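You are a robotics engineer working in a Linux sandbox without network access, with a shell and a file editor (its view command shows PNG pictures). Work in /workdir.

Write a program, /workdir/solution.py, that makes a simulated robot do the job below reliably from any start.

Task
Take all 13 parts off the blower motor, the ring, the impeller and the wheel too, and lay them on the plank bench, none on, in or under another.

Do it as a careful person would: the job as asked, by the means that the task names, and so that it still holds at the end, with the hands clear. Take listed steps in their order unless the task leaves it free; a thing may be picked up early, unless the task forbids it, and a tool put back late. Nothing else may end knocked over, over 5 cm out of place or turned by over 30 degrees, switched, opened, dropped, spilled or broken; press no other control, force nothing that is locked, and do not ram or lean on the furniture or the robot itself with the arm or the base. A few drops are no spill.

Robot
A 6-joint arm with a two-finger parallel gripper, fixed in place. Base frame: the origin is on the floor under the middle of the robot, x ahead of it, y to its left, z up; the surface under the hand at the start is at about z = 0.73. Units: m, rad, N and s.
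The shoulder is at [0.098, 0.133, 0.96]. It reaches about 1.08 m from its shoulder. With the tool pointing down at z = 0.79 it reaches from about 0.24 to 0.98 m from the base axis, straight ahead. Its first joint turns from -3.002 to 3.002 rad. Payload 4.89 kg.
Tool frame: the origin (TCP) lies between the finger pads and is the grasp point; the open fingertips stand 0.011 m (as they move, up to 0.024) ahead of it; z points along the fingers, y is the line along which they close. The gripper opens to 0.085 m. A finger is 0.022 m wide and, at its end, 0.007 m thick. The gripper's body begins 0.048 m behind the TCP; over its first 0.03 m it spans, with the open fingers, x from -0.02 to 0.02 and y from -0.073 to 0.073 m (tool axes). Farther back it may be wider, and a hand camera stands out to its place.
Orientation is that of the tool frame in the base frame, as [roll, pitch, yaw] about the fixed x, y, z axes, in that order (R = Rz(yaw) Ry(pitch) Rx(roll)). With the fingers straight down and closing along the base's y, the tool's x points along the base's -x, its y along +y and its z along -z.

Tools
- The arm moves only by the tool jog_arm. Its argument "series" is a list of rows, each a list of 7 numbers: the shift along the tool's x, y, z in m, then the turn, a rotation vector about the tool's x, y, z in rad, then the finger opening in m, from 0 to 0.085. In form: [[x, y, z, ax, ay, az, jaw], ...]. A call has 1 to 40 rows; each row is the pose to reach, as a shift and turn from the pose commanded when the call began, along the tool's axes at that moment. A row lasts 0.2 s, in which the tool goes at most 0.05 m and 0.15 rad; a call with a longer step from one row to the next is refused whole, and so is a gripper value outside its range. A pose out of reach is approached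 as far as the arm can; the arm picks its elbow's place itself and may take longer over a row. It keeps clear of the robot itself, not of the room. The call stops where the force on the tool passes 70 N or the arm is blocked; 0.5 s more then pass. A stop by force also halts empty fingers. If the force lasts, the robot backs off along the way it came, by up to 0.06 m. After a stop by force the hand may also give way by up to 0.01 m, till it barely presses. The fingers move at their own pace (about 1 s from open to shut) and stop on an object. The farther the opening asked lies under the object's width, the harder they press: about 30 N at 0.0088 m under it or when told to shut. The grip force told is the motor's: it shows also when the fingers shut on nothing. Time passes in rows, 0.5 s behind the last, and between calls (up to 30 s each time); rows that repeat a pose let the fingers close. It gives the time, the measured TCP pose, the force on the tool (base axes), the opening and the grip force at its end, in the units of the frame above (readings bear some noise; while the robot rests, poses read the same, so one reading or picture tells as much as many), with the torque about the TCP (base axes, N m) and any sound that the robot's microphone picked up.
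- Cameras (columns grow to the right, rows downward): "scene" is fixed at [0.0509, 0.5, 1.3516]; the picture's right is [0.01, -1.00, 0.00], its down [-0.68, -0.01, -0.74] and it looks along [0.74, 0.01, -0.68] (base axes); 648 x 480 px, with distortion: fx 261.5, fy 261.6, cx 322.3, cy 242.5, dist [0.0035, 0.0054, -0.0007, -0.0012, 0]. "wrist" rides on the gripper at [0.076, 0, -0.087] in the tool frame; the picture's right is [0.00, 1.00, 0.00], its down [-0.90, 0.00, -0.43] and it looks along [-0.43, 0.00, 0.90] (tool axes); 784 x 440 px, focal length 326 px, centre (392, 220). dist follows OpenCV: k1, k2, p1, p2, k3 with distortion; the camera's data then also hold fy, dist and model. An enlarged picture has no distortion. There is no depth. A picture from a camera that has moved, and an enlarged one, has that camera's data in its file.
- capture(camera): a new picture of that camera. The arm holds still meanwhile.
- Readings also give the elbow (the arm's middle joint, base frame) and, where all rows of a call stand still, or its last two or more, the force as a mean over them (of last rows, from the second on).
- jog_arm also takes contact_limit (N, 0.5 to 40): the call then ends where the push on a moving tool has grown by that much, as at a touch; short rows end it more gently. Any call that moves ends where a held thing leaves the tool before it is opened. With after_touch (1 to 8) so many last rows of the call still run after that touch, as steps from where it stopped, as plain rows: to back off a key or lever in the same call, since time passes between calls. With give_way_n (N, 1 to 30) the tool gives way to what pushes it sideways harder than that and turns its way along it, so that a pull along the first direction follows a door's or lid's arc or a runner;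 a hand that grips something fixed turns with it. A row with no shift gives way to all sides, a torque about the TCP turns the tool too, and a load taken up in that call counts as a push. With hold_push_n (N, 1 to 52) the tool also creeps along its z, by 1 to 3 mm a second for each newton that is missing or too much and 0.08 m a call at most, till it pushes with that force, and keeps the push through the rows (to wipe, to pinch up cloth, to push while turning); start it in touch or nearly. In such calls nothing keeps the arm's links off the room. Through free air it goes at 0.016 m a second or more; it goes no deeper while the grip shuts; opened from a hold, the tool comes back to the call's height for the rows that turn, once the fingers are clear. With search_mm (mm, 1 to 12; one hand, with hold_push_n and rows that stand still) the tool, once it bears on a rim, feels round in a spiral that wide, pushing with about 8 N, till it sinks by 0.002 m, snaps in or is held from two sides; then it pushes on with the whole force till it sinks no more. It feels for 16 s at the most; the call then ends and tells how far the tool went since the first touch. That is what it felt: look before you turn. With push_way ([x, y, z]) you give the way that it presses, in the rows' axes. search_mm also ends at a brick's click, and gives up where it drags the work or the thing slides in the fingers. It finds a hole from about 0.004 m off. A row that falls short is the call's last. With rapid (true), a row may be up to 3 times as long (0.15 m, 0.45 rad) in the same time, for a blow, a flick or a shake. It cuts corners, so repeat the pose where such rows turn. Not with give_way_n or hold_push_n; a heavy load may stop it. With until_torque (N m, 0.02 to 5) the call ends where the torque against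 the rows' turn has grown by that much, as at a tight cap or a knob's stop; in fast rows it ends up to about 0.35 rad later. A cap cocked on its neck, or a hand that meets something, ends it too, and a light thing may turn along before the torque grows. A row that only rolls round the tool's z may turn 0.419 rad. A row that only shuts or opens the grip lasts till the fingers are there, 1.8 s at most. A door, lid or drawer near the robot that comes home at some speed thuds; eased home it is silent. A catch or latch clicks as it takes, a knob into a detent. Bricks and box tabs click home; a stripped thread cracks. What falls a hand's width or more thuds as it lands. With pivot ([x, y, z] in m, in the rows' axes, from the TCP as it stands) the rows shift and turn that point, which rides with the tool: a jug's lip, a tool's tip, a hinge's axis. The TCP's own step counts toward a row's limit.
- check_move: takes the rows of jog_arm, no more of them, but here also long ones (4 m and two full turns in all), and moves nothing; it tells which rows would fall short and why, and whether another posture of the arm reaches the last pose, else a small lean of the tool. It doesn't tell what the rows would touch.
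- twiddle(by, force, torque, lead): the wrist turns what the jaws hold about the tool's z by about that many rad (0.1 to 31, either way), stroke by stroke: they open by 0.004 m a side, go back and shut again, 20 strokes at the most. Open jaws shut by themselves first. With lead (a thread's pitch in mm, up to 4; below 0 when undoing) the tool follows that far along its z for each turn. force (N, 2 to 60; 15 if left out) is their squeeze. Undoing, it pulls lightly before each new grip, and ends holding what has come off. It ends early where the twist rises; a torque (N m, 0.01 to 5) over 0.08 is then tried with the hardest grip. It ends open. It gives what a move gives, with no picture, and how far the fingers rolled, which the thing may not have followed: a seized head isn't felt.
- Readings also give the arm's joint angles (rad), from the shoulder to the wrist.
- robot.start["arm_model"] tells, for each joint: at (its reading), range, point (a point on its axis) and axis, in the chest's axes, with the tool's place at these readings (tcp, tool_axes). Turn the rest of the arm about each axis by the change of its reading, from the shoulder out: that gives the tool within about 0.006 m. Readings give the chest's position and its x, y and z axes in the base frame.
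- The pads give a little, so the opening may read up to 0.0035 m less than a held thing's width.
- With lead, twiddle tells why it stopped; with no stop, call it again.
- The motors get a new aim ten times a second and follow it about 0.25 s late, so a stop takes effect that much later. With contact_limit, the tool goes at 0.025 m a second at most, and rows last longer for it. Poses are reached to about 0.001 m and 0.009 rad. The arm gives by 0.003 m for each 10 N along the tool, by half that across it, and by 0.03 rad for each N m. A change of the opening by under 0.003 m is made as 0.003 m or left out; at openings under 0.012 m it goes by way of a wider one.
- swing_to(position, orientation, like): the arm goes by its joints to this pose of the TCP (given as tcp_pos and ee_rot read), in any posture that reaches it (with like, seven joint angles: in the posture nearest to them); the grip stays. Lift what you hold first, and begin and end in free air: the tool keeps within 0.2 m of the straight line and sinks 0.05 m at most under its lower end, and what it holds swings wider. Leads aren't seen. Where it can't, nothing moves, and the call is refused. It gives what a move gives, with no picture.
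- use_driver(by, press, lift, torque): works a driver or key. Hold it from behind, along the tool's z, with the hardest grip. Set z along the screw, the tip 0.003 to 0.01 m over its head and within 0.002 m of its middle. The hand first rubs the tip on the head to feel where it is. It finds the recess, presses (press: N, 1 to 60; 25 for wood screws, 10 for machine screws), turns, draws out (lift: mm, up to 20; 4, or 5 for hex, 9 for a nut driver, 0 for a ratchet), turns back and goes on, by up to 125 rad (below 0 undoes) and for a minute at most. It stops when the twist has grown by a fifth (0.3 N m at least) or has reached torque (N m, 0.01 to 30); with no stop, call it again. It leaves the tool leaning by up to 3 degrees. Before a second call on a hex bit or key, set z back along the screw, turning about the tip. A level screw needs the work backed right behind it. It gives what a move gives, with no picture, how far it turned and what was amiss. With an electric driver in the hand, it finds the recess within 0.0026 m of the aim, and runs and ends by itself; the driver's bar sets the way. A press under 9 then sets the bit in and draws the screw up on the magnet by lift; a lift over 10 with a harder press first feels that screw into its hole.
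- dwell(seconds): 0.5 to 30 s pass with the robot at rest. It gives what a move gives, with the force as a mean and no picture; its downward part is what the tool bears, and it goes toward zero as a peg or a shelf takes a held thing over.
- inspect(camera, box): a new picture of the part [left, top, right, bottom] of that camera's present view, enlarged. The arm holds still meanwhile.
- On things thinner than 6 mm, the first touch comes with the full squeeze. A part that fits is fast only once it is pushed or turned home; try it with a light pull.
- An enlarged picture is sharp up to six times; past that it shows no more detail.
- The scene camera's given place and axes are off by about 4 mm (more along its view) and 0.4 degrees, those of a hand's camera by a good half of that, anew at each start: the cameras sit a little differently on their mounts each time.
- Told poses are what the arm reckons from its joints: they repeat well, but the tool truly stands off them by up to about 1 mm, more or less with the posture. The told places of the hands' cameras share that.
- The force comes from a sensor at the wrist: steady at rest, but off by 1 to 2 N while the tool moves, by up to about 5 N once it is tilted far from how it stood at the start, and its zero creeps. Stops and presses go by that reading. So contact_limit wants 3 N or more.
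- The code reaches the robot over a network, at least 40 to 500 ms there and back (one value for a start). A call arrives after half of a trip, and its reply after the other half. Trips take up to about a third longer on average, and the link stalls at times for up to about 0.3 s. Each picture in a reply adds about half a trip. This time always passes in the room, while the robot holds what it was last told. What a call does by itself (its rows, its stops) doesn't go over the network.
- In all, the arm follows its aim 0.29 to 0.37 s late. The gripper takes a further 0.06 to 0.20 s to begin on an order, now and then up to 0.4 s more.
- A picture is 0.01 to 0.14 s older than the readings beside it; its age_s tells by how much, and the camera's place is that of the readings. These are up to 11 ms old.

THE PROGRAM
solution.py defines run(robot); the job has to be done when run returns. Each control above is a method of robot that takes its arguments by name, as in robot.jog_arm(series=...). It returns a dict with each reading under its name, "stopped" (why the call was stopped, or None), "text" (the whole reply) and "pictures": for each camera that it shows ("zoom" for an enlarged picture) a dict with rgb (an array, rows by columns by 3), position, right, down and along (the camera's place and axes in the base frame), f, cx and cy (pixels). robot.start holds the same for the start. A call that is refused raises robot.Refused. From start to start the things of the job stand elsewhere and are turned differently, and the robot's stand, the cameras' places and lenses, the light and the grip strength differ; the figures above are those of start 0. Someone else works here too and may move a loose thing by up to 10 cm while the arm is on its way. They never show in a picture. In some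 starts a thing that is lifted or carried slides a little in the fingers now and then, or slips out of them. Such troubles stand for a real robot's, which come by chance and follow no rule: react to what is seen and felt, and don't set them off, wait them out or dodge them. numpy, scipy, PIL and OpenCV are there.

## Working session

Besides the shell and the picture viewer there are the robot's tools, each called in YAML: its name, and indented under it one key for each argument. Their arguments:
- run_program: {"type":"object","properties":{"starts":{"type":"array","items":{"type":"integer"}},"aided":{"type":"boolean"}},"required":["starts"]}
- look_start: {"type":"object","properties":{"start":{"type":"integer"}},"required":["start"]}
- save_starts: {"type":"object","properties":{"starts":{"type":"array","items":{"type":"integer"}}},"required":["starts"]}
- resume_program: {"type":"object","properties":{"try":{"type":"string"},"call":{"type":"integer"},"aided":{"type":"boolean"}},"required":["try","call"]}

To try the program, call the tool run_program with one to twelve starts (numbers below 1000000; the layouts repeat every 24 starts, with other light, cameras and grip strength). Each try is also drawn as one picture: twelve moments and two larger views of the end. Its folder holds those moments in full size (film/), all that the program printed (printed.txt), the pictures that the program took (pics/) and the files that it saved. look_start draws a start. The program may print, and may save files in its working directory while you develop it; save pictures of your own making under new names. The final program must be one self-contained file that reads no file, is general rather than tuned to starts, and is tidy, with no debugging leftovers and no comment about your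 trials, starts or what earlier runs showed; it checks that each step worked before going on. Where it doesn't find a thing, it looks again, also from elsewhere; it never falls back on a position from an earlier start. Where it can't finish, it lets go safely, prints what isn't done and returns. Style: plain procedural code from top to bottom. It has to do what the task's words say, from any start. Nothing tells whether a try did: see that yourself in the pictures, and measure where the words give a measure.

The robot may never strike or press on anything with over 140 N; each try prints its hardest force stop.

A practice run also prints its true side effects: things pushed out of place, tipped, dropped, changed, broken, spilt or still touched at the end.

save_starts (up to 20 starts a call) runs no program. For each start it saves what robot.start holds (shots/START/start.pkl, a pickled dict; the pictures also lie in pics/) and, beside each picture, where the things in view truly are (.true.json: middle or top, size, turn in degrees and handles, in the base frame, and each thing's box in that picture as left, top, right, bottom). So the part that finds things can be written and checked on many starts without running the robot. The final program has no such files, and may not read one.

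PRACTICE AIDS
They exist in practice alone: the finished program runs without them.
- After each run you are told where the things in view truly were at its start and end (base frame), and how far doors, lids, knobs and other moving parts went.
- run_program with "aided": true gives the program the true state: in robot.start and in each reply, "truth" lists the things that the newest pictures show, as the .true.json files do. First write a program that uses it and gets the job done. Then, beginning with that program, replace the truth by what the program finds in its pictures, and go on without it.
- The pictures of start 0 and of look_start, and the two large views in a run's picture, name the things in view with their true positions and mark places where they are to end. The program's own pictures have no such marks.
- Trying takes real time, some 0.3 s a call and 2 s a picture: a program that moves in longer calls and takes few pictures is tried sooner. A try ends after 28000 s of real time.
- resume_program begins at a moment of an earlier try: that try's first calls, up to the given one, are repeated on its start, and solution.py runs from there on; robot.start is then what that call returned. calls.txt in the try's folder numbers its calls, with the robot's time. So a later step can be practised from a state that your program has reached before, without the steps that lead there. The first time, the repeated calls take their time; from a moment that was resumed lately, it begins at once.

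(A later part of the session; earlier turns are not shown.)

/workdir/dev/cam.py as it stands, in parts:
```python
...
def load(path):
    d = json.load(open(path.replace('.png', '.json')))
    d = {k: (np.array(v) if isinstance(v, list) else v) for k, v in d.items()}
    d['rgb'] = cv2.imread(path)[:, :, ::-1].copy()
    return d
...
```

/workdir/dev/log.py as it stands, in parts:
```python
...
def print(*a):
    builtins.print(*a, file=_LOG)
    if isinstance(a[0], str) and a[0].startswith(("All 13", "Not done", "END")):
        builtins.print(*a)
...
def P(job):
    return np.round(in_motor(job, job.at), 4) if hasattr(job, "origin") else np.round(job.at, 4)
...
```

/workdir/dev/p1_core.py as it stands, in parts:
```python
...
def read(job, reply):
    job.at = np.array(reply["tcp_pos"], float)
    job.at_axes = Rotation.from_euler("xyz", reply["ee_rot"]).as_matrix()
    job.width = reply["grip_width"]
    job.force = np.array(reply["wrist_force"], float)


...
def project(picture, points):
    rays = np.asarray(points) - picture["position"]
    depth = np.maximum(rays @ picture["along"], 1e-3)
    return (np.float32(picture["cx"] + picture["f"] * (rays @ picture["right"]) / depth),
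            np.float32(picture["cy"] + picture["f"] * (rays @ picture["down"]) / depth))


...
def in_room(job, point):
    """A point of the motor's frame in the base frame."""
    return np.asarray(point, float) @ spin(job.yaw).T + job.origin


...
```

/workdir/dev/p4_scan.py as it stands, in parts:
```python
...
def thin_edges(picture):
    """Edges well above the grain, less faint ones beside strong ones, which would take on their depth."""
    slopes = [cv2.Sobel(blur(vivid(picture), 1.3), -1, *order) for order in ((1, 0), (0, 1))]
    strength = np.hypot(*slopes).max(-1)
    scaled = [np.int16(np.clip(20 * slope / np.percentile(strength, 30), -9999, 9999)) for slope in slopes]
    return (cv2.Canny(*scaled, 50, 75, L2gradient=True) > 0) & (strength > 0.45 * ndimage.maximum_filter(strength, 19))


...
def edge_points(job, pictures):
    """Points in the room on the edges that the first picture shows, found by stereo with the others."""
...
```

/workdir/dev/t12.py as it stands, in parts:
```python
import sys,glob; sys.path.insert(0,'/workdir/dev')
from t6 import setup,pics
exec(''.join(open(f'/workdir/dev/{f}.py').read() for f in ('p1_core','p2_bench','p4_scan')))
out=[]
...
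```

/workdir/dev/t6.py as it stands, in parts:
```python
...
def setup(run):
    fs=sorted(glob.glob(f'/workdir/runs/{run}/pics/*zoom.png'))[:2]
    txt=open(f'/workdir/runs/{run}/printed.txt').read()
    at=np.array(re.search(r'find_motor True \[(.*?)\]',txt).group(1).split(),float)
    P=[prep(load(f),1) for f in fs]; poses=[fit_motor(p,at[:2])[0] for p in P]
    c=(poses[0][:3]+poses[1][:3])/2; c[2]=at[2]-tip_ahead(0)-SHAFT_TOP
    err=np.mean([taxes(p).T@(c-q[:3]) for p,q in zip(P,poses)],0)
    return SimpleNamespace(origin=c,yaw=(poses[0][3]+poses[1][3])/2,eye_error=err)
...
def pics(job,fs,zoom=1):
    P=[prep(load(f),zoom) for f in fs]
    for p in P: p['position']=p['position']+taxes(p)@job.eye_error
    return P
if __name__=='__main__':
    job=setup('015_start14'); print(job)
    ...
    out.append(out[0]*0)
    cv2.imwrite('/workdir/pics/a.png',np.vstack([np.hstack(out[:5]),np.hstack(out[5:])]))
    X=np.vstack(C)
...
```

run_program:
  starts: [3,4,7,12,16,17]

```text
start 3: the program ran to its end; ended at 1157 s after 396 calls; force stops 0; side effects: none; picture: runs/018_start3/film.png
truly, at the start (base frame, m): plank bench top [0.65, -0.04, 0.73], turned -90.0 degrees; burnt wire ring middle [0.68, 0.45, 0.777], turned -90.0 degrees; round stator middle [0.68, 0.45, 0.805], turned -90.0 degrees; aluminium end bell middle [0.68, 0.45, 0.841], turned -90.0 degrees; black impeller middle [0.68, 0.45, 0.872], turned -90.0 degrees; rusty belt wheel middle [0.68, 0.45, 0.887], turned -90.0 degrees; old white capacitor middle [0.646, 0.512, 0.787], turned -90.0 degrees; beige connector block middle [0.644, 0.388, 0.776], turned -90.0 degrees; cross screwdriver middle [0.634, 0.146, 0.745], turned 114.0 degrees
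truly, at the end (base frame, m): plank bench top [0.65, -0.04, 0.73], turned -90.0 degrees; bronze sleeve middle [0.459, 0.269, 0.74], turned -43.0 degrees; burnt wire ring middle [0.53, 0.24, 0.736], turned -89.0 degrees; round stator middle [0.489, 0.652, 0.75], turned -90.0 degrees; cage rotor middle [0.389, 0.198, 0.746], turned -93.0 degrees; shaft bearing middle [0.61, 0.681, 0.733], turned -89.0 degrees; aluminium end bell middle [0.381, 0.32, 0.746], turned -93.0 degrees; copper wire ring middle [0.389, 0.59, 0.736], turned -89.0 degrees; bell screw middle [0.56, 0.147, 0.734], turned -178.0 degrees; bell screw middle [0.36, 0.671, 0.738], turned 120.0 degrees; black impeller middle [0.531, 0.741, 0.737], turned -134.0 degrees; rusty belt wheel middle [0.419, 0.711, 0.738], turned -90.0 degrees; old white capacitor middle [0.384, 0.476, 0.743], turned -41.0 degrees; beige connector block middle [0.519, 0.501, 0.741], turned -93.0 degrees
Not done: not all parts can be seen to lie apart.
END 1156.4

start 4: the program ran to its end; ended at 1017 s after 379 calls; force stops 0; side effects: none; picture: runs/018_start4/film.png
truly, at the start (base frame, m): plank bench top [0.7, -0.09, 0.73], turned -90.0 degrees; burnt wire ring middle [0.73, 0.4, 0.777], turned -90.0 degrees; round stator middle [0.73, 0.4, 0.805], turned -90.0 degrees; aluminium end bell middle [0.73, 0.4, 0.841], turned -90.0 degrees; bell screw middle [0.73, 0.361, 0.842], turned -90.0 degrees; black impeller middle [0.73, 0.4, 0.872], turned -90.0 degrees; rusty belt wheel middle [0.73, 0.4, 0.887], turned -90.0 degrees; old white capacitor middle [0.696, 0.462, 0.787], turned -90.0 degrees; beige connector block middle [0.694, 0.338, 0.776], turned -90.0 degrees; cross screwdriver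 middle [0.739, 0.153, 0.745], turned 102.0 degrees
truly, at the end (base frame, m): plank bench top [0.7, -0.09, 0.73], turned -90.0 degrees; bronze sleeve middle [0.41, 0.26, 0.74], turned -90.0 degrees; burnt wire ring middle [0.605, 0.4, 0.747], turned -91.0 degrees; round stator middle [0.66, 0.191, 0.75], turned -135.0 degrees; cage rotor middle [0.551, 0.118, 0.746], turned -94.0 degrees; shaft bearing middle [0.481, 0.192, 0.733], turned -45.0 degrees; aluminium end bell middle [0.441, 0.691, 0.746], turned -90.0 degrees; copper wire ring middle [0.444, 0.549, 0.736], turned -90.0 degrees; bell screw middle [0.412, 0.19, 0.738], turned 123.0 degrees; bell screw middle [0.431, 0.13, 0.738], turned 128.0 degrees; black impeller middle [0.603, 0.401, 0.737], turned -106.0 degrees; rusty belt wheel middle [0.582, 0.673, 0.738], turned -90.0 degrees; old white capacitor middle [0.66, 0.641, 0.752], turned 0.0 degrees; beige connector block middle [0.519, 0.621, 0.741], turned -95.0 degrees
Not done: the burnt wire ring may lie on or against another part.
END 1017.4

start 7: the program ran to its end; ended at 830 s after 291 calls; force stops 0; side effects: none; picture: runs/018_start7/film.png
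truly, at the start (base frame, m): plank bench top [0.65, -0.04, 0.73], turned -90.0 degrees; burnt wire ring middle [0.68, 0.45, 0.777], turned -90.0 degrees; round stator middle [0.68, 0.45, 0.805], turned -90.0 degrees; aluminium end bell middle [0.68, 0.45, 0.841], turned -90.0 degrees; black impeller middle [0.68, 0.45, 0.872], turned -90.0 degrees; rusty belt wheel middle [0.68, 0.45, 0.887], turned -90.0 degrees; old white capacitor middle [0.646, 0.512, 0.787], turned -90.0 degrees; beige connector block middle [0.644, 0.388, 0.776], turned -90.0 degrees
truly, at the end (base frame, m): 
All 13 parts lie apart on the bench.
END 829.7

start 12: the program ran to its end; ended at 1193 s after 450 calls; force stops 0; side effects: none; picture: runs/018_start12/film.png
truly, at the start (base frame, m): plank bench top [0.65, 0.01, 0.73], turned -90.0 degrees; burnt wire ring middle [0.68, 0.5, 0.777], turned -90.0 degrees; round stator middle [0.68, 0.5, 0.805], turned -90.0 degrees; aluminium end bell middle [0.68, 0.5, 0.841], turned -90.0 degrees; bell screw middle [0.68, 0.54, 0.842], turned -90.0 degrees; bell screw middle [0.68, 0.46, 0.842], turned -90.0 degrees; black impeller middle [0.68, 0.5, 0.872], turned -90.0 degrees; rusty belt wheel middle [0.68, 0.5, 0.887], turned -90.0 degrees; old white capacitor middle [0.646, 0.562, 0.787], turned -90.0 degrees; beige connector block middle [0.644, 0.438, 0.776], turned -90.0 degrees
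truly, at the end (base frame, m): plank bench top [0.65, 0.01, 0.73], turned -90.0 degrees; bronze sleeve middle [0.68, 0.5, 0.781], turned -89.0 degrees; burnt wire ring middle [0.657, 0.5, 0.785], turned -81.0 degrees; round stator middle [0.431, 0.19, 0.75], turned -70.0 degrees; cage rotor middle [0.516, 0.635, 0.746], turned -106.0 degrees; shaft bearing middle [0.52, 0.74, 0.733], turned -92.0 degrees; aluminium end bell middle [0.381, 0.349, 0.746], turned -84.0 degrees; copper wire ring middle [0.361, 0.629, 0.736], turned -94.0 degrees; bell screw middle [0.479, 0.78, 0.738], turned 123.0 degrees; bell screw middle [0.36, 0.708, 0.734], turned -172.0 degrees; black impeller middle [0.57, 0.371, 0.737], turned -100.0 degrees; rusty belt wheel middle [0.425, 0.723, 0.738], turned -73.0 degrees; old white capacitor middle [0.393, 0.48, 0.743], turned 91.0 degrees; beige connector block middle [0.49, 0.339, 0.741], turned -90.0 degrees
Not done: a loose part still lies on or against the motor; not all parts can be seen to lie apart.
END 1192.9

start 16: the program ran to its end; ended at 1077 s after 378 calls; force stops 0; side effects: none; picture: runs/018_start16/film.png
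truly, at the start (base frame, m): plank bench top [0.7, 0.06, 0.73], turned -90.0 degrees; burnt wire ring middle [0.73, 0.55, 0.777], turned -90.0 degrees; round stator middle [0.73, 0.55, 0.805], turned -90.0 degrees; aluminium end bell middle [0.73, 0.55, 0.841], turned -90.0 degrees; black impeller middle [0.73, 0.55, 0.872], turned -90.0 degrees; rusty belt wheel middle [0.73, 0.55, 0.887], turned -90.0 degrees; old white capacitor middle [0.696, 0.612, 0.787], turned -90.0 degrees; beige connector block middle [0.694, 0.488, 0.776], turned -90.0 degrees
truly, at the end (base frame, m): plank bench top [0.7, 0.06, 0.73], turned -90.0 degrees; bronze sleeve middle [0.488, 0.464, 0.74], turned -90.0 degrees; burnt wire ring middle [0.511, 0.731, 0.736], turned -91.0 degrees; round stator middle [0.629, 0.34, 0.75], turned -82.0 degrees; cage rotor middle [0.5, 0.263, 0.746], turned -87.0 degrees; shaft bearing middle [0.479, 0.36, 0.733], turned -91.0 degrees; aluminium end bell middle [0.399, 0.632, 0.746], turned -90.0 degrees; copper wire ring middle [0.379, 0.491, 0.736], turned -86.0 degrees; bell screw middle [0.373, 0.411, 0.738], turned 124.0 degrees; bell screw middle [0.458, 0.792, 0.738], turned 127.0 degrees; black impeller middle [0.39, 0.751, 0.737], turned -90.0 degrees; rusty belt wheel middle [0.389, 0.331, 0.738], turned -86.0 degrees; old white capacitor middle [0.548, 0.639, 0.743], turned -54.0 degrees; beige connector block middle [0.549, 0.41, 0.741], turned -90.0 degrees
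All 13 parts lie apart on the bench.
END 1076.5

start 17: the program ran to its end; ended at 1211 s after 462 calls; force stops 0; side effects: none; picture: runs/018_start17/film.png
truly, at the start (base frame, m): plank bench top [0.7, -0.04, 0.73], turned -90.0 degrees; burnt wire ring middle [0.73, 0.45, 0.777], turned -90.0 degrees; round stator middle [0.73, 0.45, 0.805], turned -90.0 degrees; aluminium end bell middle [0.73, 0.45, 0.841], turned -90.0 degrees; bell screw middle [0.73, 0.49, 0.842], turned -90.0 degrees; bell screw middle [0.73, 0.41, 0.842], turned -90.0 degrees; black impeller middle [0.73, 0.45, 0.872], turned -90.0 degrees; rusty belt wheel middle [0.73, 0.45, 0.887], turned -90.0 degrees; old white capacitor middle [0.696, 0.512, 0.787], turned -90.0 degrees; beige connector block middle [0.694, 0.388, 0.776], turned -90.0 degrees
truly, at the end (base frame, m): plank bench top [0.7, -0.04, 0.73], turned -90.0 degrees; bronze sleeve middle [0.51, 0.479, 0.739], turned -80.0 degrees; burnt wire ring middle [0.52, 0.569, 0.736], turned -90.0 degrees; round stator middle [0.41, 0.41, 0.75], turned -90.0 degrees; cage rotor middle [0.499, 0.272, 0.746], turned -87.0 degrees; shaft bearing middle [0.49, 0.64, 0.733], turned -101.0 degrees; aluminium end bell middle [0.611, 0.642, 0.746], turned -97.0 degrees; copper wire ring middle [0.41, 0.551, 0.736], turned -85.0 degrees; bell screw middle [0.41, 0.629, 0.738], turned 123.0 degrees; bell screw middle [0.525, 0.377, 0.734], turned 125.0 degrees; black impeller middle [0.53, 0.72, 0.737], turned -90.0 degrees; rusty belt wheel middle [0.43, 0.699, 0.738], turned -89.0 degrees; old white capacitor middle [0.54, 0.43, 0.752], turned -90.0 degrees; beige connector block middle [0.55, 0.1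, 0.741], turned -90.0 degrees
Not done: the right bell screw slipped out and was not seen again.
END 1211.2
```

```bash
cd /workdir; cat > show.sh <<'EOF'
#!/bin/bash
# prints only the steps in which something went amiss
python - "$@" <<'PY'
import sys,re
for run in sys.argv[1:]:
    print('#####',run)
    txt=open(f'/workdir/runs/{run}/log.txt').read()
    blocks=re.split(r'(?m)^(?=== )',txt)
    for k,b in enumerate(blocks):
        if re.search('FAILED|OOR|THUD|False \[|Not done',b) and not (k==0):
            L=[l for l in b.splitlines() if not re.search(r'carry False|lift False',l)]
            print('\n'.join(re.sub(r' +',' ',l)[:210] for l in L))
PY
EOF
chmod +x show.sh; ./show.sh 018_start4 018_start12
```

```text
##### 018_start4
== belt wheel
 spot ([-0.151, 0.289], 1.57, True)
33 take_hold True [ 0.0005 -0.0003 0.1747] 0.034 [-0.1 -0.7 0.7]
 42 INJECT carry [-0.1516 0.2897 0.0504]
 TRANSFER FAILED arrived True fallen [(444, [-0.143, 0.279])]
 62 scan1 [(215, [[-12, 2], [-209, -149], [4, 9]])]
62 clear_motor (True, True) [-0.0506 0.0478 0.249 ] 0.0853 [-0.4 -1.1 -0.8]
62 tidy_bench True [-0.0506 0.0478 0.249 ] 0.0853 [-0.4 -1.1 -0.8]
== impeller
 spot ([-0.261, 0.259], 1.57, True)
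74 take_hold True [ 0.0002 -0.0001 0.1523] 0.0561 [-0.2 0. 0.4]
 75 stop [ 0.0002 -0.0001 0.1537] 0.0561 [-0.1 -0.1 0.6] touch 
 80 stop [-0.0521 0.0001 0.1991] 0.0643 [ 0.3 -0.3 0.1] THUD
 82 INJECT carry [-0.0521 0.0003 0.1995]
 TRANSFER FAILED arrived True fallen [(767, [-0.132, 0.006])]
 102 scan2 [(233, [[-13, 1], [-210, -148], [4, 10]]), (226, [[-129, -110], [-24, 21], [4, 11]])]
102 clear_motor (True, True) [-0.0506 0.0477 0.2494] 0.0853 [-0.6 -0.8 -0.5]
 111 scan3 [(195, [[-157, -116], [-12, 23], [8, 22]])]
 loose [-0.1337 0.004 0.0255] yaw -0.42 w 0.0134 op 0.0294 worth 0.0115 drop 0.025 clear 0.050
 spot ([-0.299, -0.231], -0.42, False)
 132 stop [-0.1336 0.0045 0.0347] 0.0292 [0.1 0. 1. ] touch 
 134 stop [-0.1337 0.0044 0.0347] 0.0292 [0. 0.1 0.3] touch 
135 reach_down False [-0.1338 0.0043 0.0359] 0.0292 [ 0.4 -0.3 0. ]
135 take_hold False [-0.1338 0.0043 0.0359] 0.0292 [ 0.4 -0.3 0. ]
 TRANSFER FAILED arrived True fallen [(767, [-0.132, 0.006])]
 151 scan4 [(169, [[-157, -114], [-12, 15], [11, 19]])]
 loose [-0.1332 0.0018 0.0235] yaw 0.78 w 0.0411 op 0.0571 worth 0.0111 drop 0.023 clear 0.050
 spot ([-0.309, -0.251], -0.01, False)
 170 stop [-0.1328 0.0018 0.03 ] 0.0571 [-0.2 -0.3 1.1] touch 
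 173 stop [-0.1323 0.0018 0.0301] 0.0571 [-0.7 -0.2 0.8] touch 
174 reach_down False [-0.1315 0.0015 0.0303] 0.0571 [-0.2 0.1 0.4]
174 take_hold False [-0.1315 0.0015 0.0303] 0.0571 [-0.2 0.1 0.4]
 TRANSFER FAILED arrived True fallen [(767, [-0.132, 0.006])]
 190 scan5 [(147, [[-154, -116], [-4, 15], [11, 21]])]
190 tidy_bench True [-0.1857 0.0506 0.2494] 0.0853 [-0.1 -0.5 -0.3]
== copper wire ring
 spot ([-0.321, 0.179], 1.57, False)
491 take_hold True [-0.0001 -0.0003 0.1208] 0.0524 [-0.3 0.4 0.1]
 501 INJECT carry [-0.3205 0.1792 0.0903]
 TRANSFER FAILED arrived True fallen [(770, [-0.283, 0.153])]
 521 scan6 [(233, [[-13, 2], [-206, -148], [4, 11]]), (123, [[-126, -108], [-4, 20], [5, 11]])]
521 clear_motor (True, True) [-0.0504 0.0481 0.2494] 0.0853 [-0.4 -1.1 -0.7]
521 tidy_bench True [-0.0504 0.0481 0.2494] 0.0853 [-0.4 -1.1 -0.7]
== shaft bearing
 spot ([-0.249, -0.221], 1.57, False)
534 take_hold True [ 0.0004 -0.0001 0.1269] 0.0221 [-0.6 -0.4 0.2]
 539 stop [-0.0522 -0.0002 0.2028] 0.0303 [ 0. -0.3 -0.5] THUD
 540 INJECT carry [-0.0522 -0.0001 0.2031]
 TRANSFER FAILED arrived False fallen []
 561 scan7 [(412, [[-36, -15], [-8, 12], [99, 101]]), (232, [[-13, 2], [-207, -147], [5, 10]]), (184, [[-130, -108], [-24, 22], [4, 11]])]
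 loose [-0.0271 0.0015 0.1202] yaw 0.25 w 0.0219 op 0.0379 worth 0.0054 drop 0.066 clear 0.167
 spot ([-0.249, -0.211], 1.03, False)
576 take_hold True [-0.0274 0.0016 0.12 ] 0.0218 [-0.3 0.6 0. ]
 600 stop [-0.2494 -0.2105 0.0247] 0.0218 [-0.3 -0.4 0. ] touch 
 618 scan8 [(227, [[-13, 2], [-208, -148], [5, 11]]), (226, [[-129, -108], [-24, 20], [4, 14]])]
618 clear_motor (True, True) [-0.0503 0.0479 0.2494] 0.0847 [-0.5 -1. -0.9]
618 tidy_bench True [-0.0503 0.0479 0.2494] 0.0847 [-0.5 -1. -0.9]
== burnt wire ring
 spot ([-0.32, -0.131], 1.57, False)
708 take_hold True [ 0. -0. 0.0641] 0.0462 [-0.4 0.4 -0.4]
 714 INJECT carry [-0.1538 -0.0167 0.0892]
 TRANSFER FAILED arrived True fallen [(587, [-0.126, 0.006])]
 734 scan9 [(346, [[-93, -41], [-199, -172], [4, 44]]), (252, [[-126, -107], [-24, 22], [4, 22]]), (192, [[-12, 2], [-208, -146], [4, 10]]), (21, [[-24, -19], [14, 21], [45, 47]])]
734 clear_motor (True, False) [-0.0506 0.0481 0.2495] 0.0853 [-0.8 -1.2 -0.8]
 744 scan10 [(797, [[-154, -108], [-23, 23], [11, 24]]), (128, [[-92, -49], [-190, -179], [4, 32]]), (86, [[-259, -238], [-209, -197], [5, 10]])]
 loose [-0.1307 0.0005 0.0226] yaw -0.03 w 0.0473 op 0.0633 worth 0.0114 drop 0.023 clear 0.050
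 spot ([-0.29, -0.111], -0.03, False)
766 take_hold False [-0.1306 0.0007 0.023 ] 0.0544 [-0.4 -0.1 0. ]
 TRANSFER FAILED arrived True fallen [(587, [-0.126, 0.006])]
 782 scan11 [(806, [[-153, -109], [-23, 23], [11, 22]]), (232, [[-96, -42], [-196, -179], [4, 37]]), (102, [[-260, -238], [-213, -197], [4, 11]])]
 loose [-0.1306 -0. 0.0226] yaw 0.67 w 0.0469 op 0.0629 worth 0.0120 drop 0.023 clear 0.050
 spot ([-0.3, -0.111], 0.67, False)
803 take_hold False [-0.1304 0.0003 0.0229] 0.0558 [-0.5 -0.4 -0.5]
 TRANSFER FAILED arrived True fallen [(587, [-0.126, 0.006])]
 820 scan12 [(791, [[-151, -107], [-25, 21], [11, 23]]), (279, [[-97, -41], [-199, -178], [4, 36]]), (91, [[-260, -240], [-213, -197], [4, 13]])]
 loose [-0.129 -0.0007 0.0227] yaw -1.63 w 0.0463 op 0.0623 worth 0.0117 drop 0.023 clear 0.093
 spot ([-0.3, -0.111], -0.84, False)
845 take_hold False [-0.1293 -0.0005 0.0229] 0.0547 [-0.6 -0.4 2.7]
 TRANSFER FAILED arrived True fallen [(587, [-0.126, 0.006])]
 863 scan13 [(754, [[-153, -105], [-24, 21], [6, 23]]), (77, [[-66, -42], [-195, -180], [4, 33]]), (45, [[-259, -238], [-213, -199], [4, 8]])]
 loose [-0.1268 -0.0012 0.0226] yaw 1.97 w 0.0469 op 0.0629 worth 0.0104 drop 0.023 clear 0.050
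 spot ([-0.29, -0.111], 1.97, False)
882 take_hold False [-0.1265 -0.0015 0.0229] 0.0551 [-0.5 -0.3 -0.1]
 TRANSFER FAILED arrived True fallen [(587, [-0.126, 0.006])]
889 tidy_bench False [-0.133 0.0006 0.4492] 0.0853 [ 0. 0.5 -0.8]
== connector block
 spot ([-0.211, 0.219], 1.57, False)
973 take_hold True [-0.0359 -0.0621 0.0687] 0.018 [-1.2 -0.4 -0.2]
 980 INJECT carry [-0.2112 0.219 0.0994]
 TRANSFER FAILED arrived True fallen [(340, [-0.203, 0.228])]
 999 scan14 [(377, [[-126, -102], [-26, 24], [5, 22]]), (268, [[-94, -38], [-207, -181], [4, 38]]), (213, [[-13, 2], [-207, -147], [4, 10]]), (27, [[-82, -80], [232, 240], [4, 26]])]
999 clear_motor (True, True) [-0.0508 0.0482 0.2491] 0.0853 [-1.2 -0.8 -1.4]
999 tidy_bench True [-0.0508 0.0482 0.2491] 0.0853 [-1.2 -0.8 -1.4]
 1009 scan15 [(478, [[-126, -101], [-24, 26], [5, 23]]), (279, [[-95, -38], [-206, -180], [4, 40]]), (212, [[-13, 1], [-207, -147], [4, 9]]), (32, [[-82, -81], [235, 237], [5, 24]])]
1009 clear_motor (True, True) [-0.0504 0.0484 0.2495] 0.0853 [-1.1 -1.1 -1.5]
1009 tidy_bench True [-0.0504 0.0484 0.2495] 0.0853 [-1.1 -1.1 -1.5]
Not done: the burnt wire ring may lie on or against another part.
END 1017.4
##### 018_start12
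== belt wheel
 spot ([-0.32, 0.22], 1.57, True)
36 take_hold True [0.0007 0.0002 0.1744] 0.0341 [-0.3 0.3 0.7]
 44 INJECT carry [-0.1295 0.0001 0.0498]
 TRANSFER FAILED arrived True fallen [(490, [-0.124, 0.008])]
 66 scan1 [(72, [[-124, -114], [-13, 16], [4, 15]])]
66 clear_motor (True, True) [-0.0566 0.0406 0.2497] 0.0847 [0.8 0.5 0.3]
 78 scan2 [(281, [[-147, -113], [-18, 17], [11, 16]])]
 loose [-0.1299 -0.0005 0.0242] yaw 1.52 w 0.0353 op 0.0513 worth 0.0130 drop 0.024 clear 0.050
 spot ([-0.28, 0.27], 1.52, False)
98 take_hold True [-0.1296 -0.0005 0.0244] 0.0341 [-0.3 0.6 0.5]
 105 stop [-0.2798 0.2694 0.09 ] 0.0 [ 0.1 0. -0.2] LEFT 
 TRANSFER FAILED arrived True fallen [(435, [-0.251, 0.23])]
113 tidy_bench True [-0.1332 0.0005 0.4506] 0.0851 [-1.2 0.6 -0.4]
== impeller
 spot ([-0.09, -0.29], 1.57, True)
124 take_hold True [0.0001 0.0001 0.1524] 0.0561 [-0.2 0.3 -0.2]
 133 INJECT carry [-0.106 -0.174 0.0415]
 TRANSFER FAILED arrived True fallen [(730, [-0.108, -0.124])]
 156 scan3 [(581, [[-127, -84], [-154, -103], [4, 13]])]
156 clear_motor (True, True) [-0.0567 0.0418 0.2503] 0.0851 [0.5 0.3 0.4]
156 tidy_bench True [-0.0567 0.0418 0.2503] 0.0851 [0.5 0.3 0.4]
== right bell screw
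 spot ([-0.2, 0.28], 1.57, True)
 178 stop [-0.0013 -0.0386 0.1418] 0.0108 [-2.9 0.7 -0.2] touch 
 254 stop [-0.0007 -0.0396 0.1408] 0.0108 [ 2.4 1. -0.2] touch 
265 undo_screw True [-0.0007 -0.0399 0.1477] 0.0108 [ 0. 0.7 -0.6]
 268 stop [-0.1302 0.0004 0.1685] 0.0196 [0.2 0.7 0. ] THUD
 270 INJECT carry [-0.13 0.0002 0.1684]
 TRANSFER FAILED arrived True fallen [(52, [-0.099, 0.013])]
 292 scan4 [(517, [[-127, -85], [-155, -105], [4, 12]]), (28, [[-105, -99], [7, 12], [4, 10]])]
292 clear_motor (True, True) [-0.057 0.0405 0.2493] 0.0851 [ 0.4 0.3 -0.4]
 304 scan5 [(564, [[-135, -84], [-152, -105], [5, 13]]), (37, [[-105, -99], [7, 12], [4, 8]])]
 loose [-0.102 0.0097 0.0255] yaw -0.49 w 0.0063 op 0.0223 worth 0.0101 drop 0.025 clear 0.126
 spot ([-0.32, 0.21], -0.49, True)
327 take_hold True [-0.1017 0.0096 0.026 ] 0.0112 [0.7 0.3 1.5]
 342 stop [-0.3194 0.2106 0.0261] 0.0112 [-0.2 0.7 0.5] touch 
349 tidy_bench True [-0.1336 0.0004 0.4502] 0.0851 [-0.3 0.8 -0.9]
== left bell screw
 spot ([-0.2, 0.28], 1.57, True)
 361 stop [0.0002 0.0396 0.1441] 0.0 [0. 0.4 0.9] LEFT 
361 undo_screw False [0.0002 0.0396 0.1441] 0.0 [0. 0.4 0.9]
 TRANSFER FAILED arrived False fallen []
 381 scan6 [(650, [[-128, -84], [-153, -103], [4, 15]])]
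 spot ([-0.2, 0.28], 1.57, True)
 403 stop [-0.0005 0.0397 0.1414] 0.0108 [-4. 0.5 -0.2] touch 
 478 stop [-0.0004 0.0393 0.1416] 0.0108 [-0.5 0.5 -0.3] touch 
488 undo_screw True [-0.0005 0.0392 0.1467] 0.0108 [-0.2 0.8 -0.5]
 499 stop [-0.2009 0.2806 0.0312] 0.0108 [-0.1 0.6 0.5] touch 
 521 scan7 [(618, [[-127, -84], [-154, -103], [4, 14]])]
521 clear_motor (True, True) [-0.0571 0.0411 0.2499] 0.0851 [ 1.1 0.7 -0.7]
521 tidy_bench True [-0.0571 0.0411 0.2499] 0.0851 [ 1.1 0.7 -0.7]
== copper wire ring
 spot ([-0.32, 0.13], 1.57, True)
571 take_hold True [0.0001 0.0002 0.1205] 0.0524 [ 0.1 0.4 -0.1]
 577 INJECT lift [-0. 0.0004 0.1688]
 TRANSFER FAILED arrived False fallen []
 601 scan8 [(1083, [[-25, 26], [-25, 26], [99, 109]]), (640, [[-127, -86], [-154, -103], [4, 15]])]
 spot ([-0.32, 0.13], 1.57, True)
617 take_hold True [0.0001 0.0006 0.1206] 0.0524 [ 0.2 0.8 -0.2]
 630 stop [-0.3194 0.1303 0.025 ] 0.0524 [-0.2 0.6 -0.2] touch 
 652 scan9 [(513, [[-128, -84], [-155, -105], [4, 13]])]
652 clear_motor (True, True) [-0.0572 0.0412 0.2498] 0.0851 [ 0.9 0.8 -0.5]
652 tidy_bench True [-0.0572 0.0412 0.2498] 0.0851 [ 0.9 0.8 -0.5]
== shaft bearing
 spot ([-0.16, 0.24], 1.57, True)
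666 take_hold True [-0. 0.0002 0.1274] 0.022 [-0.4 1. 0.2]
 671 INJECT lift [-0.0003 0.0004 0.1561]
 TRANSFER FAILED arrived False fallen []
 695 scan10 [(453, [[-127, -85], [-155, -104], [4, 13]]), (396, [[-11, 11], [-11, 10], [109, 114]])]
 spot ([-0.16, 0.24], 1.57, True)
710 take_hold True [0.0007 0.0006 0.1268] 0.022 [0.3 0.8 0.1]
 722 stop [-0.1594 0.2409 0.0248] 0.022 [0.7 0.8 0.4] touch 
 744 scan11 [(468, [[-127, -84], [-155, -115], [4, 13]])]
744 clear_motor (True, True) [-0.0567 0.0412 0.2492] 0.0851 [ 1. 0.9 -0.6]
744 tidy_bench True [-0.0567 0.0412 0.2492] 0.0851 [ 1. 0.9 -0.6]
== rotor
 spot ([-0.26, -0.26], 0.0, True)
760 take_hold True [-0.0066 -0.0003 0.1373] 0.0077 [ 2.6 0.7 -0.2]
 767 INJECT carry [-0.0558 -0.0005 0.2018]
 TRANSFER FAILED arrived True fallen [(46, [0.153, -0.025])]
 788 scan12 [(1513, [[-27, 66], [-20, 17], [100, 127]]), (452, [[-127, -84], [-154, -108], [4, 12]])]
 loose [ 0.0017 -0.002 0.1181] yaw -1.03 w 0.0435 op 0.0595 worth 0.0093 drop 0.064 clear 0.110
 spot ([-0.19, 0.14], -1.03, True)
806 take_hold True [ 0.0011 -0.0022 0.1185] 0.0429 [ 0.5 0.5 -0.6]
 822 stop [-0.1895 0.1409 0.0303] 0.0429 [ 0.2 1.7 -1.9] touch 
 843 scan13 [(498, [[-128, -85], [-154, -105], [4, 14]]), (53, [[-122, -107], [117, 122], [13, 16]])]
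843 clear_motor (True, True) [-0.056 0.041 0.2499] 0.0847 [ 1.1 1. -0.7]
843 tidy_bench True [-0.056 0.041 0.2499] 0.0847 [ 1.1 1. -0.7]
== stator
 spot ([-0.31, 0.03], 1.57, True)
861 take_hold True [-0. 0.0001 0.0835] 0.0581 [ 0.6 1.4 -0.4]
 866 INJECT carry [-0.0783 0.0003 0.1061]
 TRANSFER FAILED arrived True fallen [(1387, [-0.101, 0.002])]
 888 scan14 [(567, [[-117, -78], [-36, 13], [7, 41]]), (473, [[-129, -89], [-154, -105], [4, 15]]), (51, [[-120, -107], [116, 123], [17, 19]])]
888 clear_motor (True, True) [-0.0567 0.0415 0.2498] 0.0851 [ 1.4 0.6 -0.3]
 900 scan15 [(988, [[-136, -79], [-41, 17], [29, 39]]), (894, [[-213, -108], [117, 157], [10, 31]]), (563, [[-135, -84], [-151, -105], [6, 12]])]
 loose [-0.1074 -0.0119 0.0238] yaw 0.00 w 0.0593 op 0.0753 worth 0.0101 drop 0.024 clear 0.050
 spot ([-0.25, -0.31], 0.0, False)
923 take_hold True [-0.107 -0.0116 0.0244] 0.0572 [0.1 0.2 3.4]
 938 stop [-0.2495 -0.3095 0.0238] 0.0572 [-0.2 0.5 -2.9] touch 
947 tidy_bench True [-0.1335 0.0014 0.4493] 0.0847 [-0.1 0.4 -0.8]
== burnt wire ring
 spot ([-0.32, 0.04], 1.57, True)
963 take_hold True [-0. 0.0002 0.0647] 0.0464 [0.6 1.2 0. ]
 968 INJECT carry [-0.0519 0.0002 0.1005]
 TRANSFER FAILED arrived False fallen []
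 993 scan16 [(708, [[-42, -6], [-22, 23], [44, 71]]), (657, [[-127, -84], [-155, -104], [4, 14]]), (50, [[-121, -107], [115, 122], [15, 18]])]
993 clear_motor (True, False) [-0.0564 0.0412 0.249 ] 0.0851 [ 1.1 1. -0.6]
993 tidy_bench True [-0.0564 0.0412 0.249 ] 0.0851 [ 1.1 1. -0.6]
== bronze sleeve
 spot ([-0.2, -0.21], 1.57, True)
 1008 stop [ 0.0001 -0.0005 0.0937] 0.0317 [ 0.9 1.1 -0.3] touch 
 1010 stop [-0.0004 -0.0003 0.093 ] 0.0317 [ 0.4 1.2 -0.2] touch 
1011 reach_down False [-0.0002 -0.0003 0.094 ] 0.0317 [ 0.6 0.9 -0.5]
1011 take_hold False [-0.0002 -0.0003 0.094 ] 0.0317 [ 0.6 0.9 -0.5]
 TRANSFER FAILED arrived False fallen []
 1030 scan17 [(861, [[-42, 10], [-22, 23], [42, 71]]), (516, [[-127, -84], [-155, -104], [4, 12]]), (52, [[-122, -107], [117, 126], [11, 15]])]
1030 clear_motor (True, False) [-0.056 0.0415 0.2496] 0.0851 [ 1.1 0.7 -0.4]
1030 tidy_bench True [-0.056 0.0415 0.2496] 0.0851 [ 1.1 0.7 -0.4]
== capacitor
 spot ([-0.21, -0.2], -0.9, True)
1051 take_hold True [-0.0342 0.0619 0.0771] 0.0255 [0.7 0.5 0.1]
 1056 INJECT carry [-0.1056 0.0155 0.1009]
 TRANSFER FAILED arrived True fallen [(667, [-0.124, 0.068])]
 1077 scan18 [(830, [[-42, 10], [-22, 23], [43, 71]]), (550, [[-128, -87], [-154, -103], [4, 14]]), (113, [[-123, -117], [33, 80], [6, 16]]), (55, [[-123, -107], [116, 126], [11, 18]])]
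1077 clear_motor (True, False) [-0.0567 0.0412 0.2499] 0.0851 [ 1.8 0.3 -0.5]
 1088 scan19 [(889, [[-220, -108], [118, 159], [11, 30]]), (574, [[-136, -84], [-139, -104], [4, 13]]), (304, [[-42, -31], [-19, 20], [44, 51]]), (283, [[-144, -118], [34, 86], [5, 21]]), (135, [[-170, -149], [
 loose [-0.1312 0.0594 0.0249] yaw -1.55 w 0.0270 op 0.0430 worth 0.0126 drop 0.025 clear 0.107
 spot ([-0.29, -0.02], 0.02, False)
1113 take_hold True [-0.1311 0.0586 0.0252] 0.0253 [0.8 0.9 0. ]
 1131 stop [-0.2898 -0.0199 0.0247] 0.0253 [ 0.8 1.1 -0.4] touch 
1138 tidy_bench True [-0.1324 0.0007 0.4498] 0.0851 [-0.1 0.5 -1.1]
== connector block
 spot ([-0.19, -0.16], 1.57, True)
1153 take_hold True [-0.0362 -0.0612 0.0685] 0.018 [-2. 0.8 0.3]
 1162 stop [-0.19 -0.1603 0.0331] 0.018 [ 0.6 0.9 -0.2] touch 
 1184 scan20 [(868, [[-42, 9], [-22, 23], [44, 72]]), (589, [[-126, -84], [-154, -102], [4, 14]]), (52, [[-121, -107], [117, 125], [12, 16]])]
1184 clear_motor (True, False) [-0.0565 0.0415 0.25 ] 0.0847 [ 1.1 0.5 -0.2]
1184 tidy_bench True [-0.0565 0.0415 0.25 ] 0.0847 [ 1.1 0.5 -0.2]
Not done: a loose part still lies on or against the motor; not all parts can be seen to lie apart.
END 1192.9<stdin>:7: SyntaxWarning: invalid escape sequence '\['
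```

```bash
cd /workdir; sed -i "s/re.search('FAILED/re.search(r'FAILED/; s/r'carry False|lift False'/r'carry False|lift False|spot \\\\(|True \\\\[|True\\\\) \\\\[|touch'/" show.sh; ./show.sh 018_start3 018_start17 | cut -c1-190
```

```text
##### 018_start3
== left bell screw
 330 stop [-0.1299 0.0003 0.0877] 0.0196 [-0.3 0.1 0.2] THUD
 332 INJECT carry [-0.13 0.0003 0.0879]
 TRANSFER FAILED arrived True fallen [(21, [-0.125, 0.021])]
 356 scan1 [(50, [[-89, -82], [-220, -211], [4, 7]])]
 370 scan2 [(33, [[-134, -130], [15, 19], [5, 8]]), (21, [[-252, -248], [243, 247], [4, 5]])]
 loose [-0.1321 0.0174 0.0254] yaw 1.57 w 0.0058 op 0.0218 worth 0.0104 drop 0.025 clear 0.135
== end bell
 439 stop [-0.1302 -0.0007 0.1561] 0.0704 [0. 0.6 0.8] THUD
 441 INJECT carry [-0.1302 -0.0008 0.1561]
 TRANSFER FAILED arrived True fallen [(1524, [-0.126, 0.007])]
 465 scan3 [(270, [[-123, -104], [-28, 28], [10, 22]]), (34, [[-89, -85], [-222, -211], [4, 6]])]
 478 scan4 [(1390, [[-165, -107], [-47, 48], [14, 32]])]
 loose [-0.1344 0.0008 0.0192] yaw -0.54 w 0.0635 op 0.0795 worth 0.0101 drop 0.019 clear 0.050
== copper wire ring
 546 stop [-0.1297 0.0002 0.1025] 0.0605 [0.2 0.8 0.3] THUD
 548 INJECT carry [-0.1298 0.0001 0.1027]
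 TRANSFER FAILED arrived True fallen [(820, [-0.127, 0.003])]
 572 scan5 [(347, [[-126, -105], [-24, 25], [5, 13]]), (36, [[-89, -84], [-221, -212], [4, 5]])]
 586 scan6 [(731, [[-156, -106], [-26, 26], [4, 15]])]
 loose [-0.1318 0. 0.0217] yaw 0.86 w 0.0523 op 0.0683 worth 0.0072 drop 0.022 clear 0.050
== shaft bearing
 651 stop [-0.1297 -0.0002 0.0975] 0.0308 [0.9 0.8 1. ] THUD
 652 INJECT carry [-0.1299 -0.0002 0.0977]
 TRANSFER FAILED arrived True fallen [(118, [-0.127, 0.0])]
 676 scan7 [(47, [[-127, -117], [-10, 6], [4, 8]])]
 690 scan8 [(246, [[-141, -120], [-12, 10], [4, 8]])]
 loose [-0.13 -0.0009 0.0252] yaw 0.76 w 0.0229 op 0.0389 worth 0.0063 drop 0.025 clear 0.050
== bronze sleeve
 860 INJECT carry [-0.2114 0.0201 0.0578]
 TRANSFER FAILED arrived True fallen [(159, [-0.183, 0.023])]
 884 scan9 [(124, [[-141, -129], [-218, -191], [4, 9]]), (97, [[-78, -60], [219, 228], [4, 8]])]
 898 scan10 [(688, [[-216, -162], [171, 218], [4, 42]]), (686, [[-305, -270], [-175, -84], [12, 33]]), (552, [[-309, -266], [114, 166], [4, 14]]), (113, [[-196, -180], [12, 26], [14, 18]])]
 loose [-0.1889 0.0199 0.0255] yaw 0.89 w 0.0145 op 0.0305 worth 0.0147 drop 0.025 clear 0.050
== capacitor
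 960 INJECT carry [-0.1061 0.016 0.1004]
 TRANSFER FAILED arrived True fallen [(506, [-0.086, 0.04])]
 982 scan11 [(161, [[-107, -68], [17, 47], [10, 25]]), (120, [[-139, -127], [-215, -193], [4, 11]]), (100, [[-74, -59], [218, 229], [4, 12]]), (31, [[-88, -84], [-218, -209], [6, 7]])]
 loose [-0.1058 0.028 0.0254] yaw 1.77 w 0.0030 op 0.0190 worth 0.0135 drop 0.025 clear 0.069
1004 reach_down False [-0.1058 0.0283 0.0511] 0.0187 [0. 0.6 0.7]
1004 take_hold False [-0.1058 0.0283 0.0511] 0.0187 [0. 0.6 0.7]
 TRANSFER FAILED arrived True fallen [(506, [-0.086, 0.04])]
 1025 scan12 [(178, [[-115, -68], [18, 49], [10, 25]]), (108, [[-138, -127], [-218, -195], [4, 9]]), (92, [[-75, -59], [219, 229], [6, 9]]), (32, [[-89, -85], [-217, -211], [4, 7]])]
 loose [-0.0912 0.0328 0.0248] yaw 0.07 w 0.0284 op 0.0444 worth 0.0091 drop 0.025 clear 0.067
 1086 scan13 [(163, [[-139, -127], [-221, -186], [4, 14]]), (106, [[-77, -59], [218, 228], [6, 9]]), (41, [[-89, -84], [-218, -210], [4, 8]])]
== connector block
 1111 INJECT carry [-0.1785 0.0874 0.0581]
 TRANSFER FAILED arrived True fallen [(330, [-0.153, 0.057])]
 1135 scan14 [(136, [[-139, -129], [-222, -193], [4, 10]]), (75, [[-76, -57], [220, 229], [4, 10]]), (32, [[-88, -85], [-219, -210], [5, 7]])]
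 1147 scan15 [(149, [[-140, -127], [-221, -193], [4, 11]]), (99, [[-76, -59], [219, 229], [5, 9]])]
Not done: not all parts can be seen to lie apart.
END 1156.4
##### 018_start17
== belt wheel
 41 INJECT carry [-0.143 0.0261 0.0501]
 TRANSFER FAILED arrived True fallen [(448, [-0.128, 0.006])]
 61 scan1 [(66, [[-127, -116], [-15, 15], [7, 15]]), (55, [[-92, -87], [-217, -189], [4, 8]]), (39, [[-14, 11], [-16, 1], [158, 169]])]
73 take_hold False [0.0002 0. 0.1741] 0.0056 [-0.6 0. 0.2]
 TRANSFER FAILED arrived True fallen [(448, [-0.128, 0.006])]
 91 scan2 [(73, [[-128, -116], [-15, 17], [10, 18]]), (20, [[-91, -87], [-210, -194], [4, 6]])]
 102 scan3 [(284, [[-150, -116], [-17, 18], [11, 17]])]
 loose [-0.1332 0.0006 0.0242] yaw 1.53 w 0.0355 op 0.0515 worth 0.0124 drop 0.024 clear 0.137
== right bell screw
 289 INJECT carry [-0.2349 -0.107 0.0607]
 TRANSFER FAILED arrived False fallen []
 311 scan4 [(33, [[-92, -88], [-219, -207], [4, 6]])]
331 undo_screw False [-0.0005 -0.0384 0.1411] 0.0 [-0.5 -0.1 0.3]
 TRANSFER FAILED arrived False fallen []
 350 scan5 []
369 undo_screw False [-0.0003 -0.039 0.1409] 0.0 [-0.3 -0.1 -0.5]
 TRANSFER FAILED arrived False fallen []
 387 scan6 [(44, [[-92, -87], [-217, -204], [5, 9]])]
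407 undo_screw False [ 0.0003 -0.0398 0.1411] 0.0 [0.3 0. 1. ]
 TRANSFER FAILED arrived False fallen []
 426 scan7 [(59, [[-92, -84], [-217, -191], [4, 8]])]
== left bell screw
 541 INJECT carry [-0.1511 0.0201 0.0613]
 TRANSFER FAILED arrived True fallen [(25, [-0.125, 0.007])]
 561 scan8 [(29, [[-91, -88], [-217, -207], [4, 8]])]
 571 scan9 [(64, [[-135, -126], [-4, 5], [11, 16]]), (30, [[-54, -45], [-35, -33], [92, 93]]), (29, [[-210, -206], [-78, -72], [5, 9]])]
 loose [-0.1306 0.0006 0.0255] yaw 0.83 w 0.0105 op 0.0265 worth 0.0153 drop 0.025 clear 0.093
== end bell
 632 stop [-0.0001 0.0004 0.1689] 0.0405 [ 0.2 -1. -0.3] LEFT 
 635 INJECT lift [-0.0002 0.0004 0.1689]
 TRANSFER FAILED arrived False fallen []
 657 scan10 [(1372, [[-29, 28], [-37, 48], [109, 126]]), (40, [[-92, -88], [-217, -207], [4, 6]])]
 676 stop [-0. 0.0001 0.2045] 0.0296 [ 0. -0.4 0.2] LEFT 
 TRANSFER FAILED arrived True fallen []
 696 scan11 [(1453, [[-29, 28], [-47, 47], [110, 126]]), (37, [[-92, -87], [-216, -193], [4, 9]])]
 loose [-0.0025 -0.001 0.12 ] yaw 0.80 w 0.0601 op 0.0761 worth 0.0090 drop 0.055 clear 0.167
 748 scan12 [(269, [[-108, -88], [161, 219], [5, 24]])]
== copper wire ring
 769 INJECT lift [ 0.0004 -0.0003 0.1986]
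 TRANSFER FAILED arrived False fallen []
 791 scan13 [(665, [[-25, 26], [-25, 26], [99, 108]]), (253, [[-106, -87], [163, 225], [5, 24]]), (39, [[-92, -87], [-218, -194], [4, 6]])]
 839 scan14 [(204, [[-111, -87], [159, 215], [4, 27]]), (42, [[-91, -87], [-215, -205], [5, 9]])]
== shaft bearing
 859 INJECT carry [-0.0518 -0.0002 0.203 ]
 TRANSFER FAILED arrived False fallen []
 881 scan15 [(390, [[-11, 10], [-11, 11], [110, 113]]), (266, [[-113, -88], [160, 221], [5, 23]]), (38, [[-92, -88], [-216, -205], [4, 8]])]
 926 scan16 [(264, [[-108, -88], [163, 220], [12, 22]]), (58, [[-91, -86], [-216, -189], [6, 8]])]
== bronze sleeve
 1045 stop [-0.0014 0.0002 0.0985] 0.0 [ 0.1 0. -1. ] LEFT 
 1046 INJECT carry [-0.0017 0.0001 0.0985]
 TRANSFER FAILED arrived False fallen []
 1068 scan17 [(253, [[-109, -88], [165, 220], [14, 22]]), (85, [[-13, 10], [-8, 10], [51, 61]]), (34, [[-92, -89], [-218, -206], [4, 7]])]
 loose [-0.0022 0.0002 0.0721] yaw -1.40 w 0.0252 op 0.0412 worth 0.0048 drop 0.031 clear 0.110
 1120 scan18 [(252, [[-107, -88], [164, 219], [14, 23]]), (38, [[-92, -88], [-217, -207], [4, 8]])]
== connector block
 1203 scan19 [(258, [[-108, -87], [157, 220], [5, 23]]), (30, [[-92, -88], [-219, -207], [4, 5]])]
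Not done: the right bell screw slipped out and was not seen again.
END 1211.2
```

```bash
cd /workdir; cat > dev/t13.py <<'EOF'
import sys,glob,pickle; sys.path.insert(0,'/workdir/dev')
from t6 import pics
exec(''.join(open(f'/workdir/dev/{f}.py').read() for f in ('p1_core','p2_bench','p4_scan')))
def scan_pics(run,k):
    job=SimpleNamespace(**pickle.load(open(f'/workdir/runs/{run}/job.pkl','rb'))); job.seated=[]
    F=sorted(glob.glob(f'/workdir/runs/{run}/pics/*zoom.png'))[2:]
    return job,pics(job,F[5*k-5:5*k])
if __name__=='__main__':
    out=[]
    for a in sys.argv[1:]:
        run,k,x,y=a.split(','); job,P=scan_pics(run,int(k))
        X=edge_points(job,P); h=X[:,2]-job.origin[2]
        im=np.uint8(255*(P[0]['rgb'][...,::-1]/255.)**0.6); u,v=project(P[0],X); im2=im.copy()
        im2[thin_edges(P[0])]=(255,255,255)
        col=cv2.applyColorMap(np.uint8(np.clip(h/0.08,0,1)*255)[:,None],cv2.COLORMAP_JET)[:,0]
        im2[np.int32(np.round(v)).clip(0,im.shape[0]-1),np.int32(np.round(u)).clip(0,im.shape[1]-1)]=col
        cu,cv_=project(P[0],in_room(job,(float(x),float(y),0.02))); cu,cv_=int(np.clip(cu,80,im.shape[1]-80)),int(np.clip(cv_,80,im.shape[0]-80))
        out.append(np.vstack([i[cv_-80:cv_+80,cu-80:cu+80] for i in (im,im2)]))
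    cv2.imwrite('/workdir/pics/a.png',cv2.resize(np.hstack(out),None,fx=2.2,fy=2.2,interpolation=cv2.INTER_NEAREST))
EOF
python dev/t13.py 018_start4,3,-0.132,0.006 018_start4,10,-0.132,0.006 018_start3,11,-0.09,0.035 018_start12,16,-0.02,0
```

```text
(no output)
```

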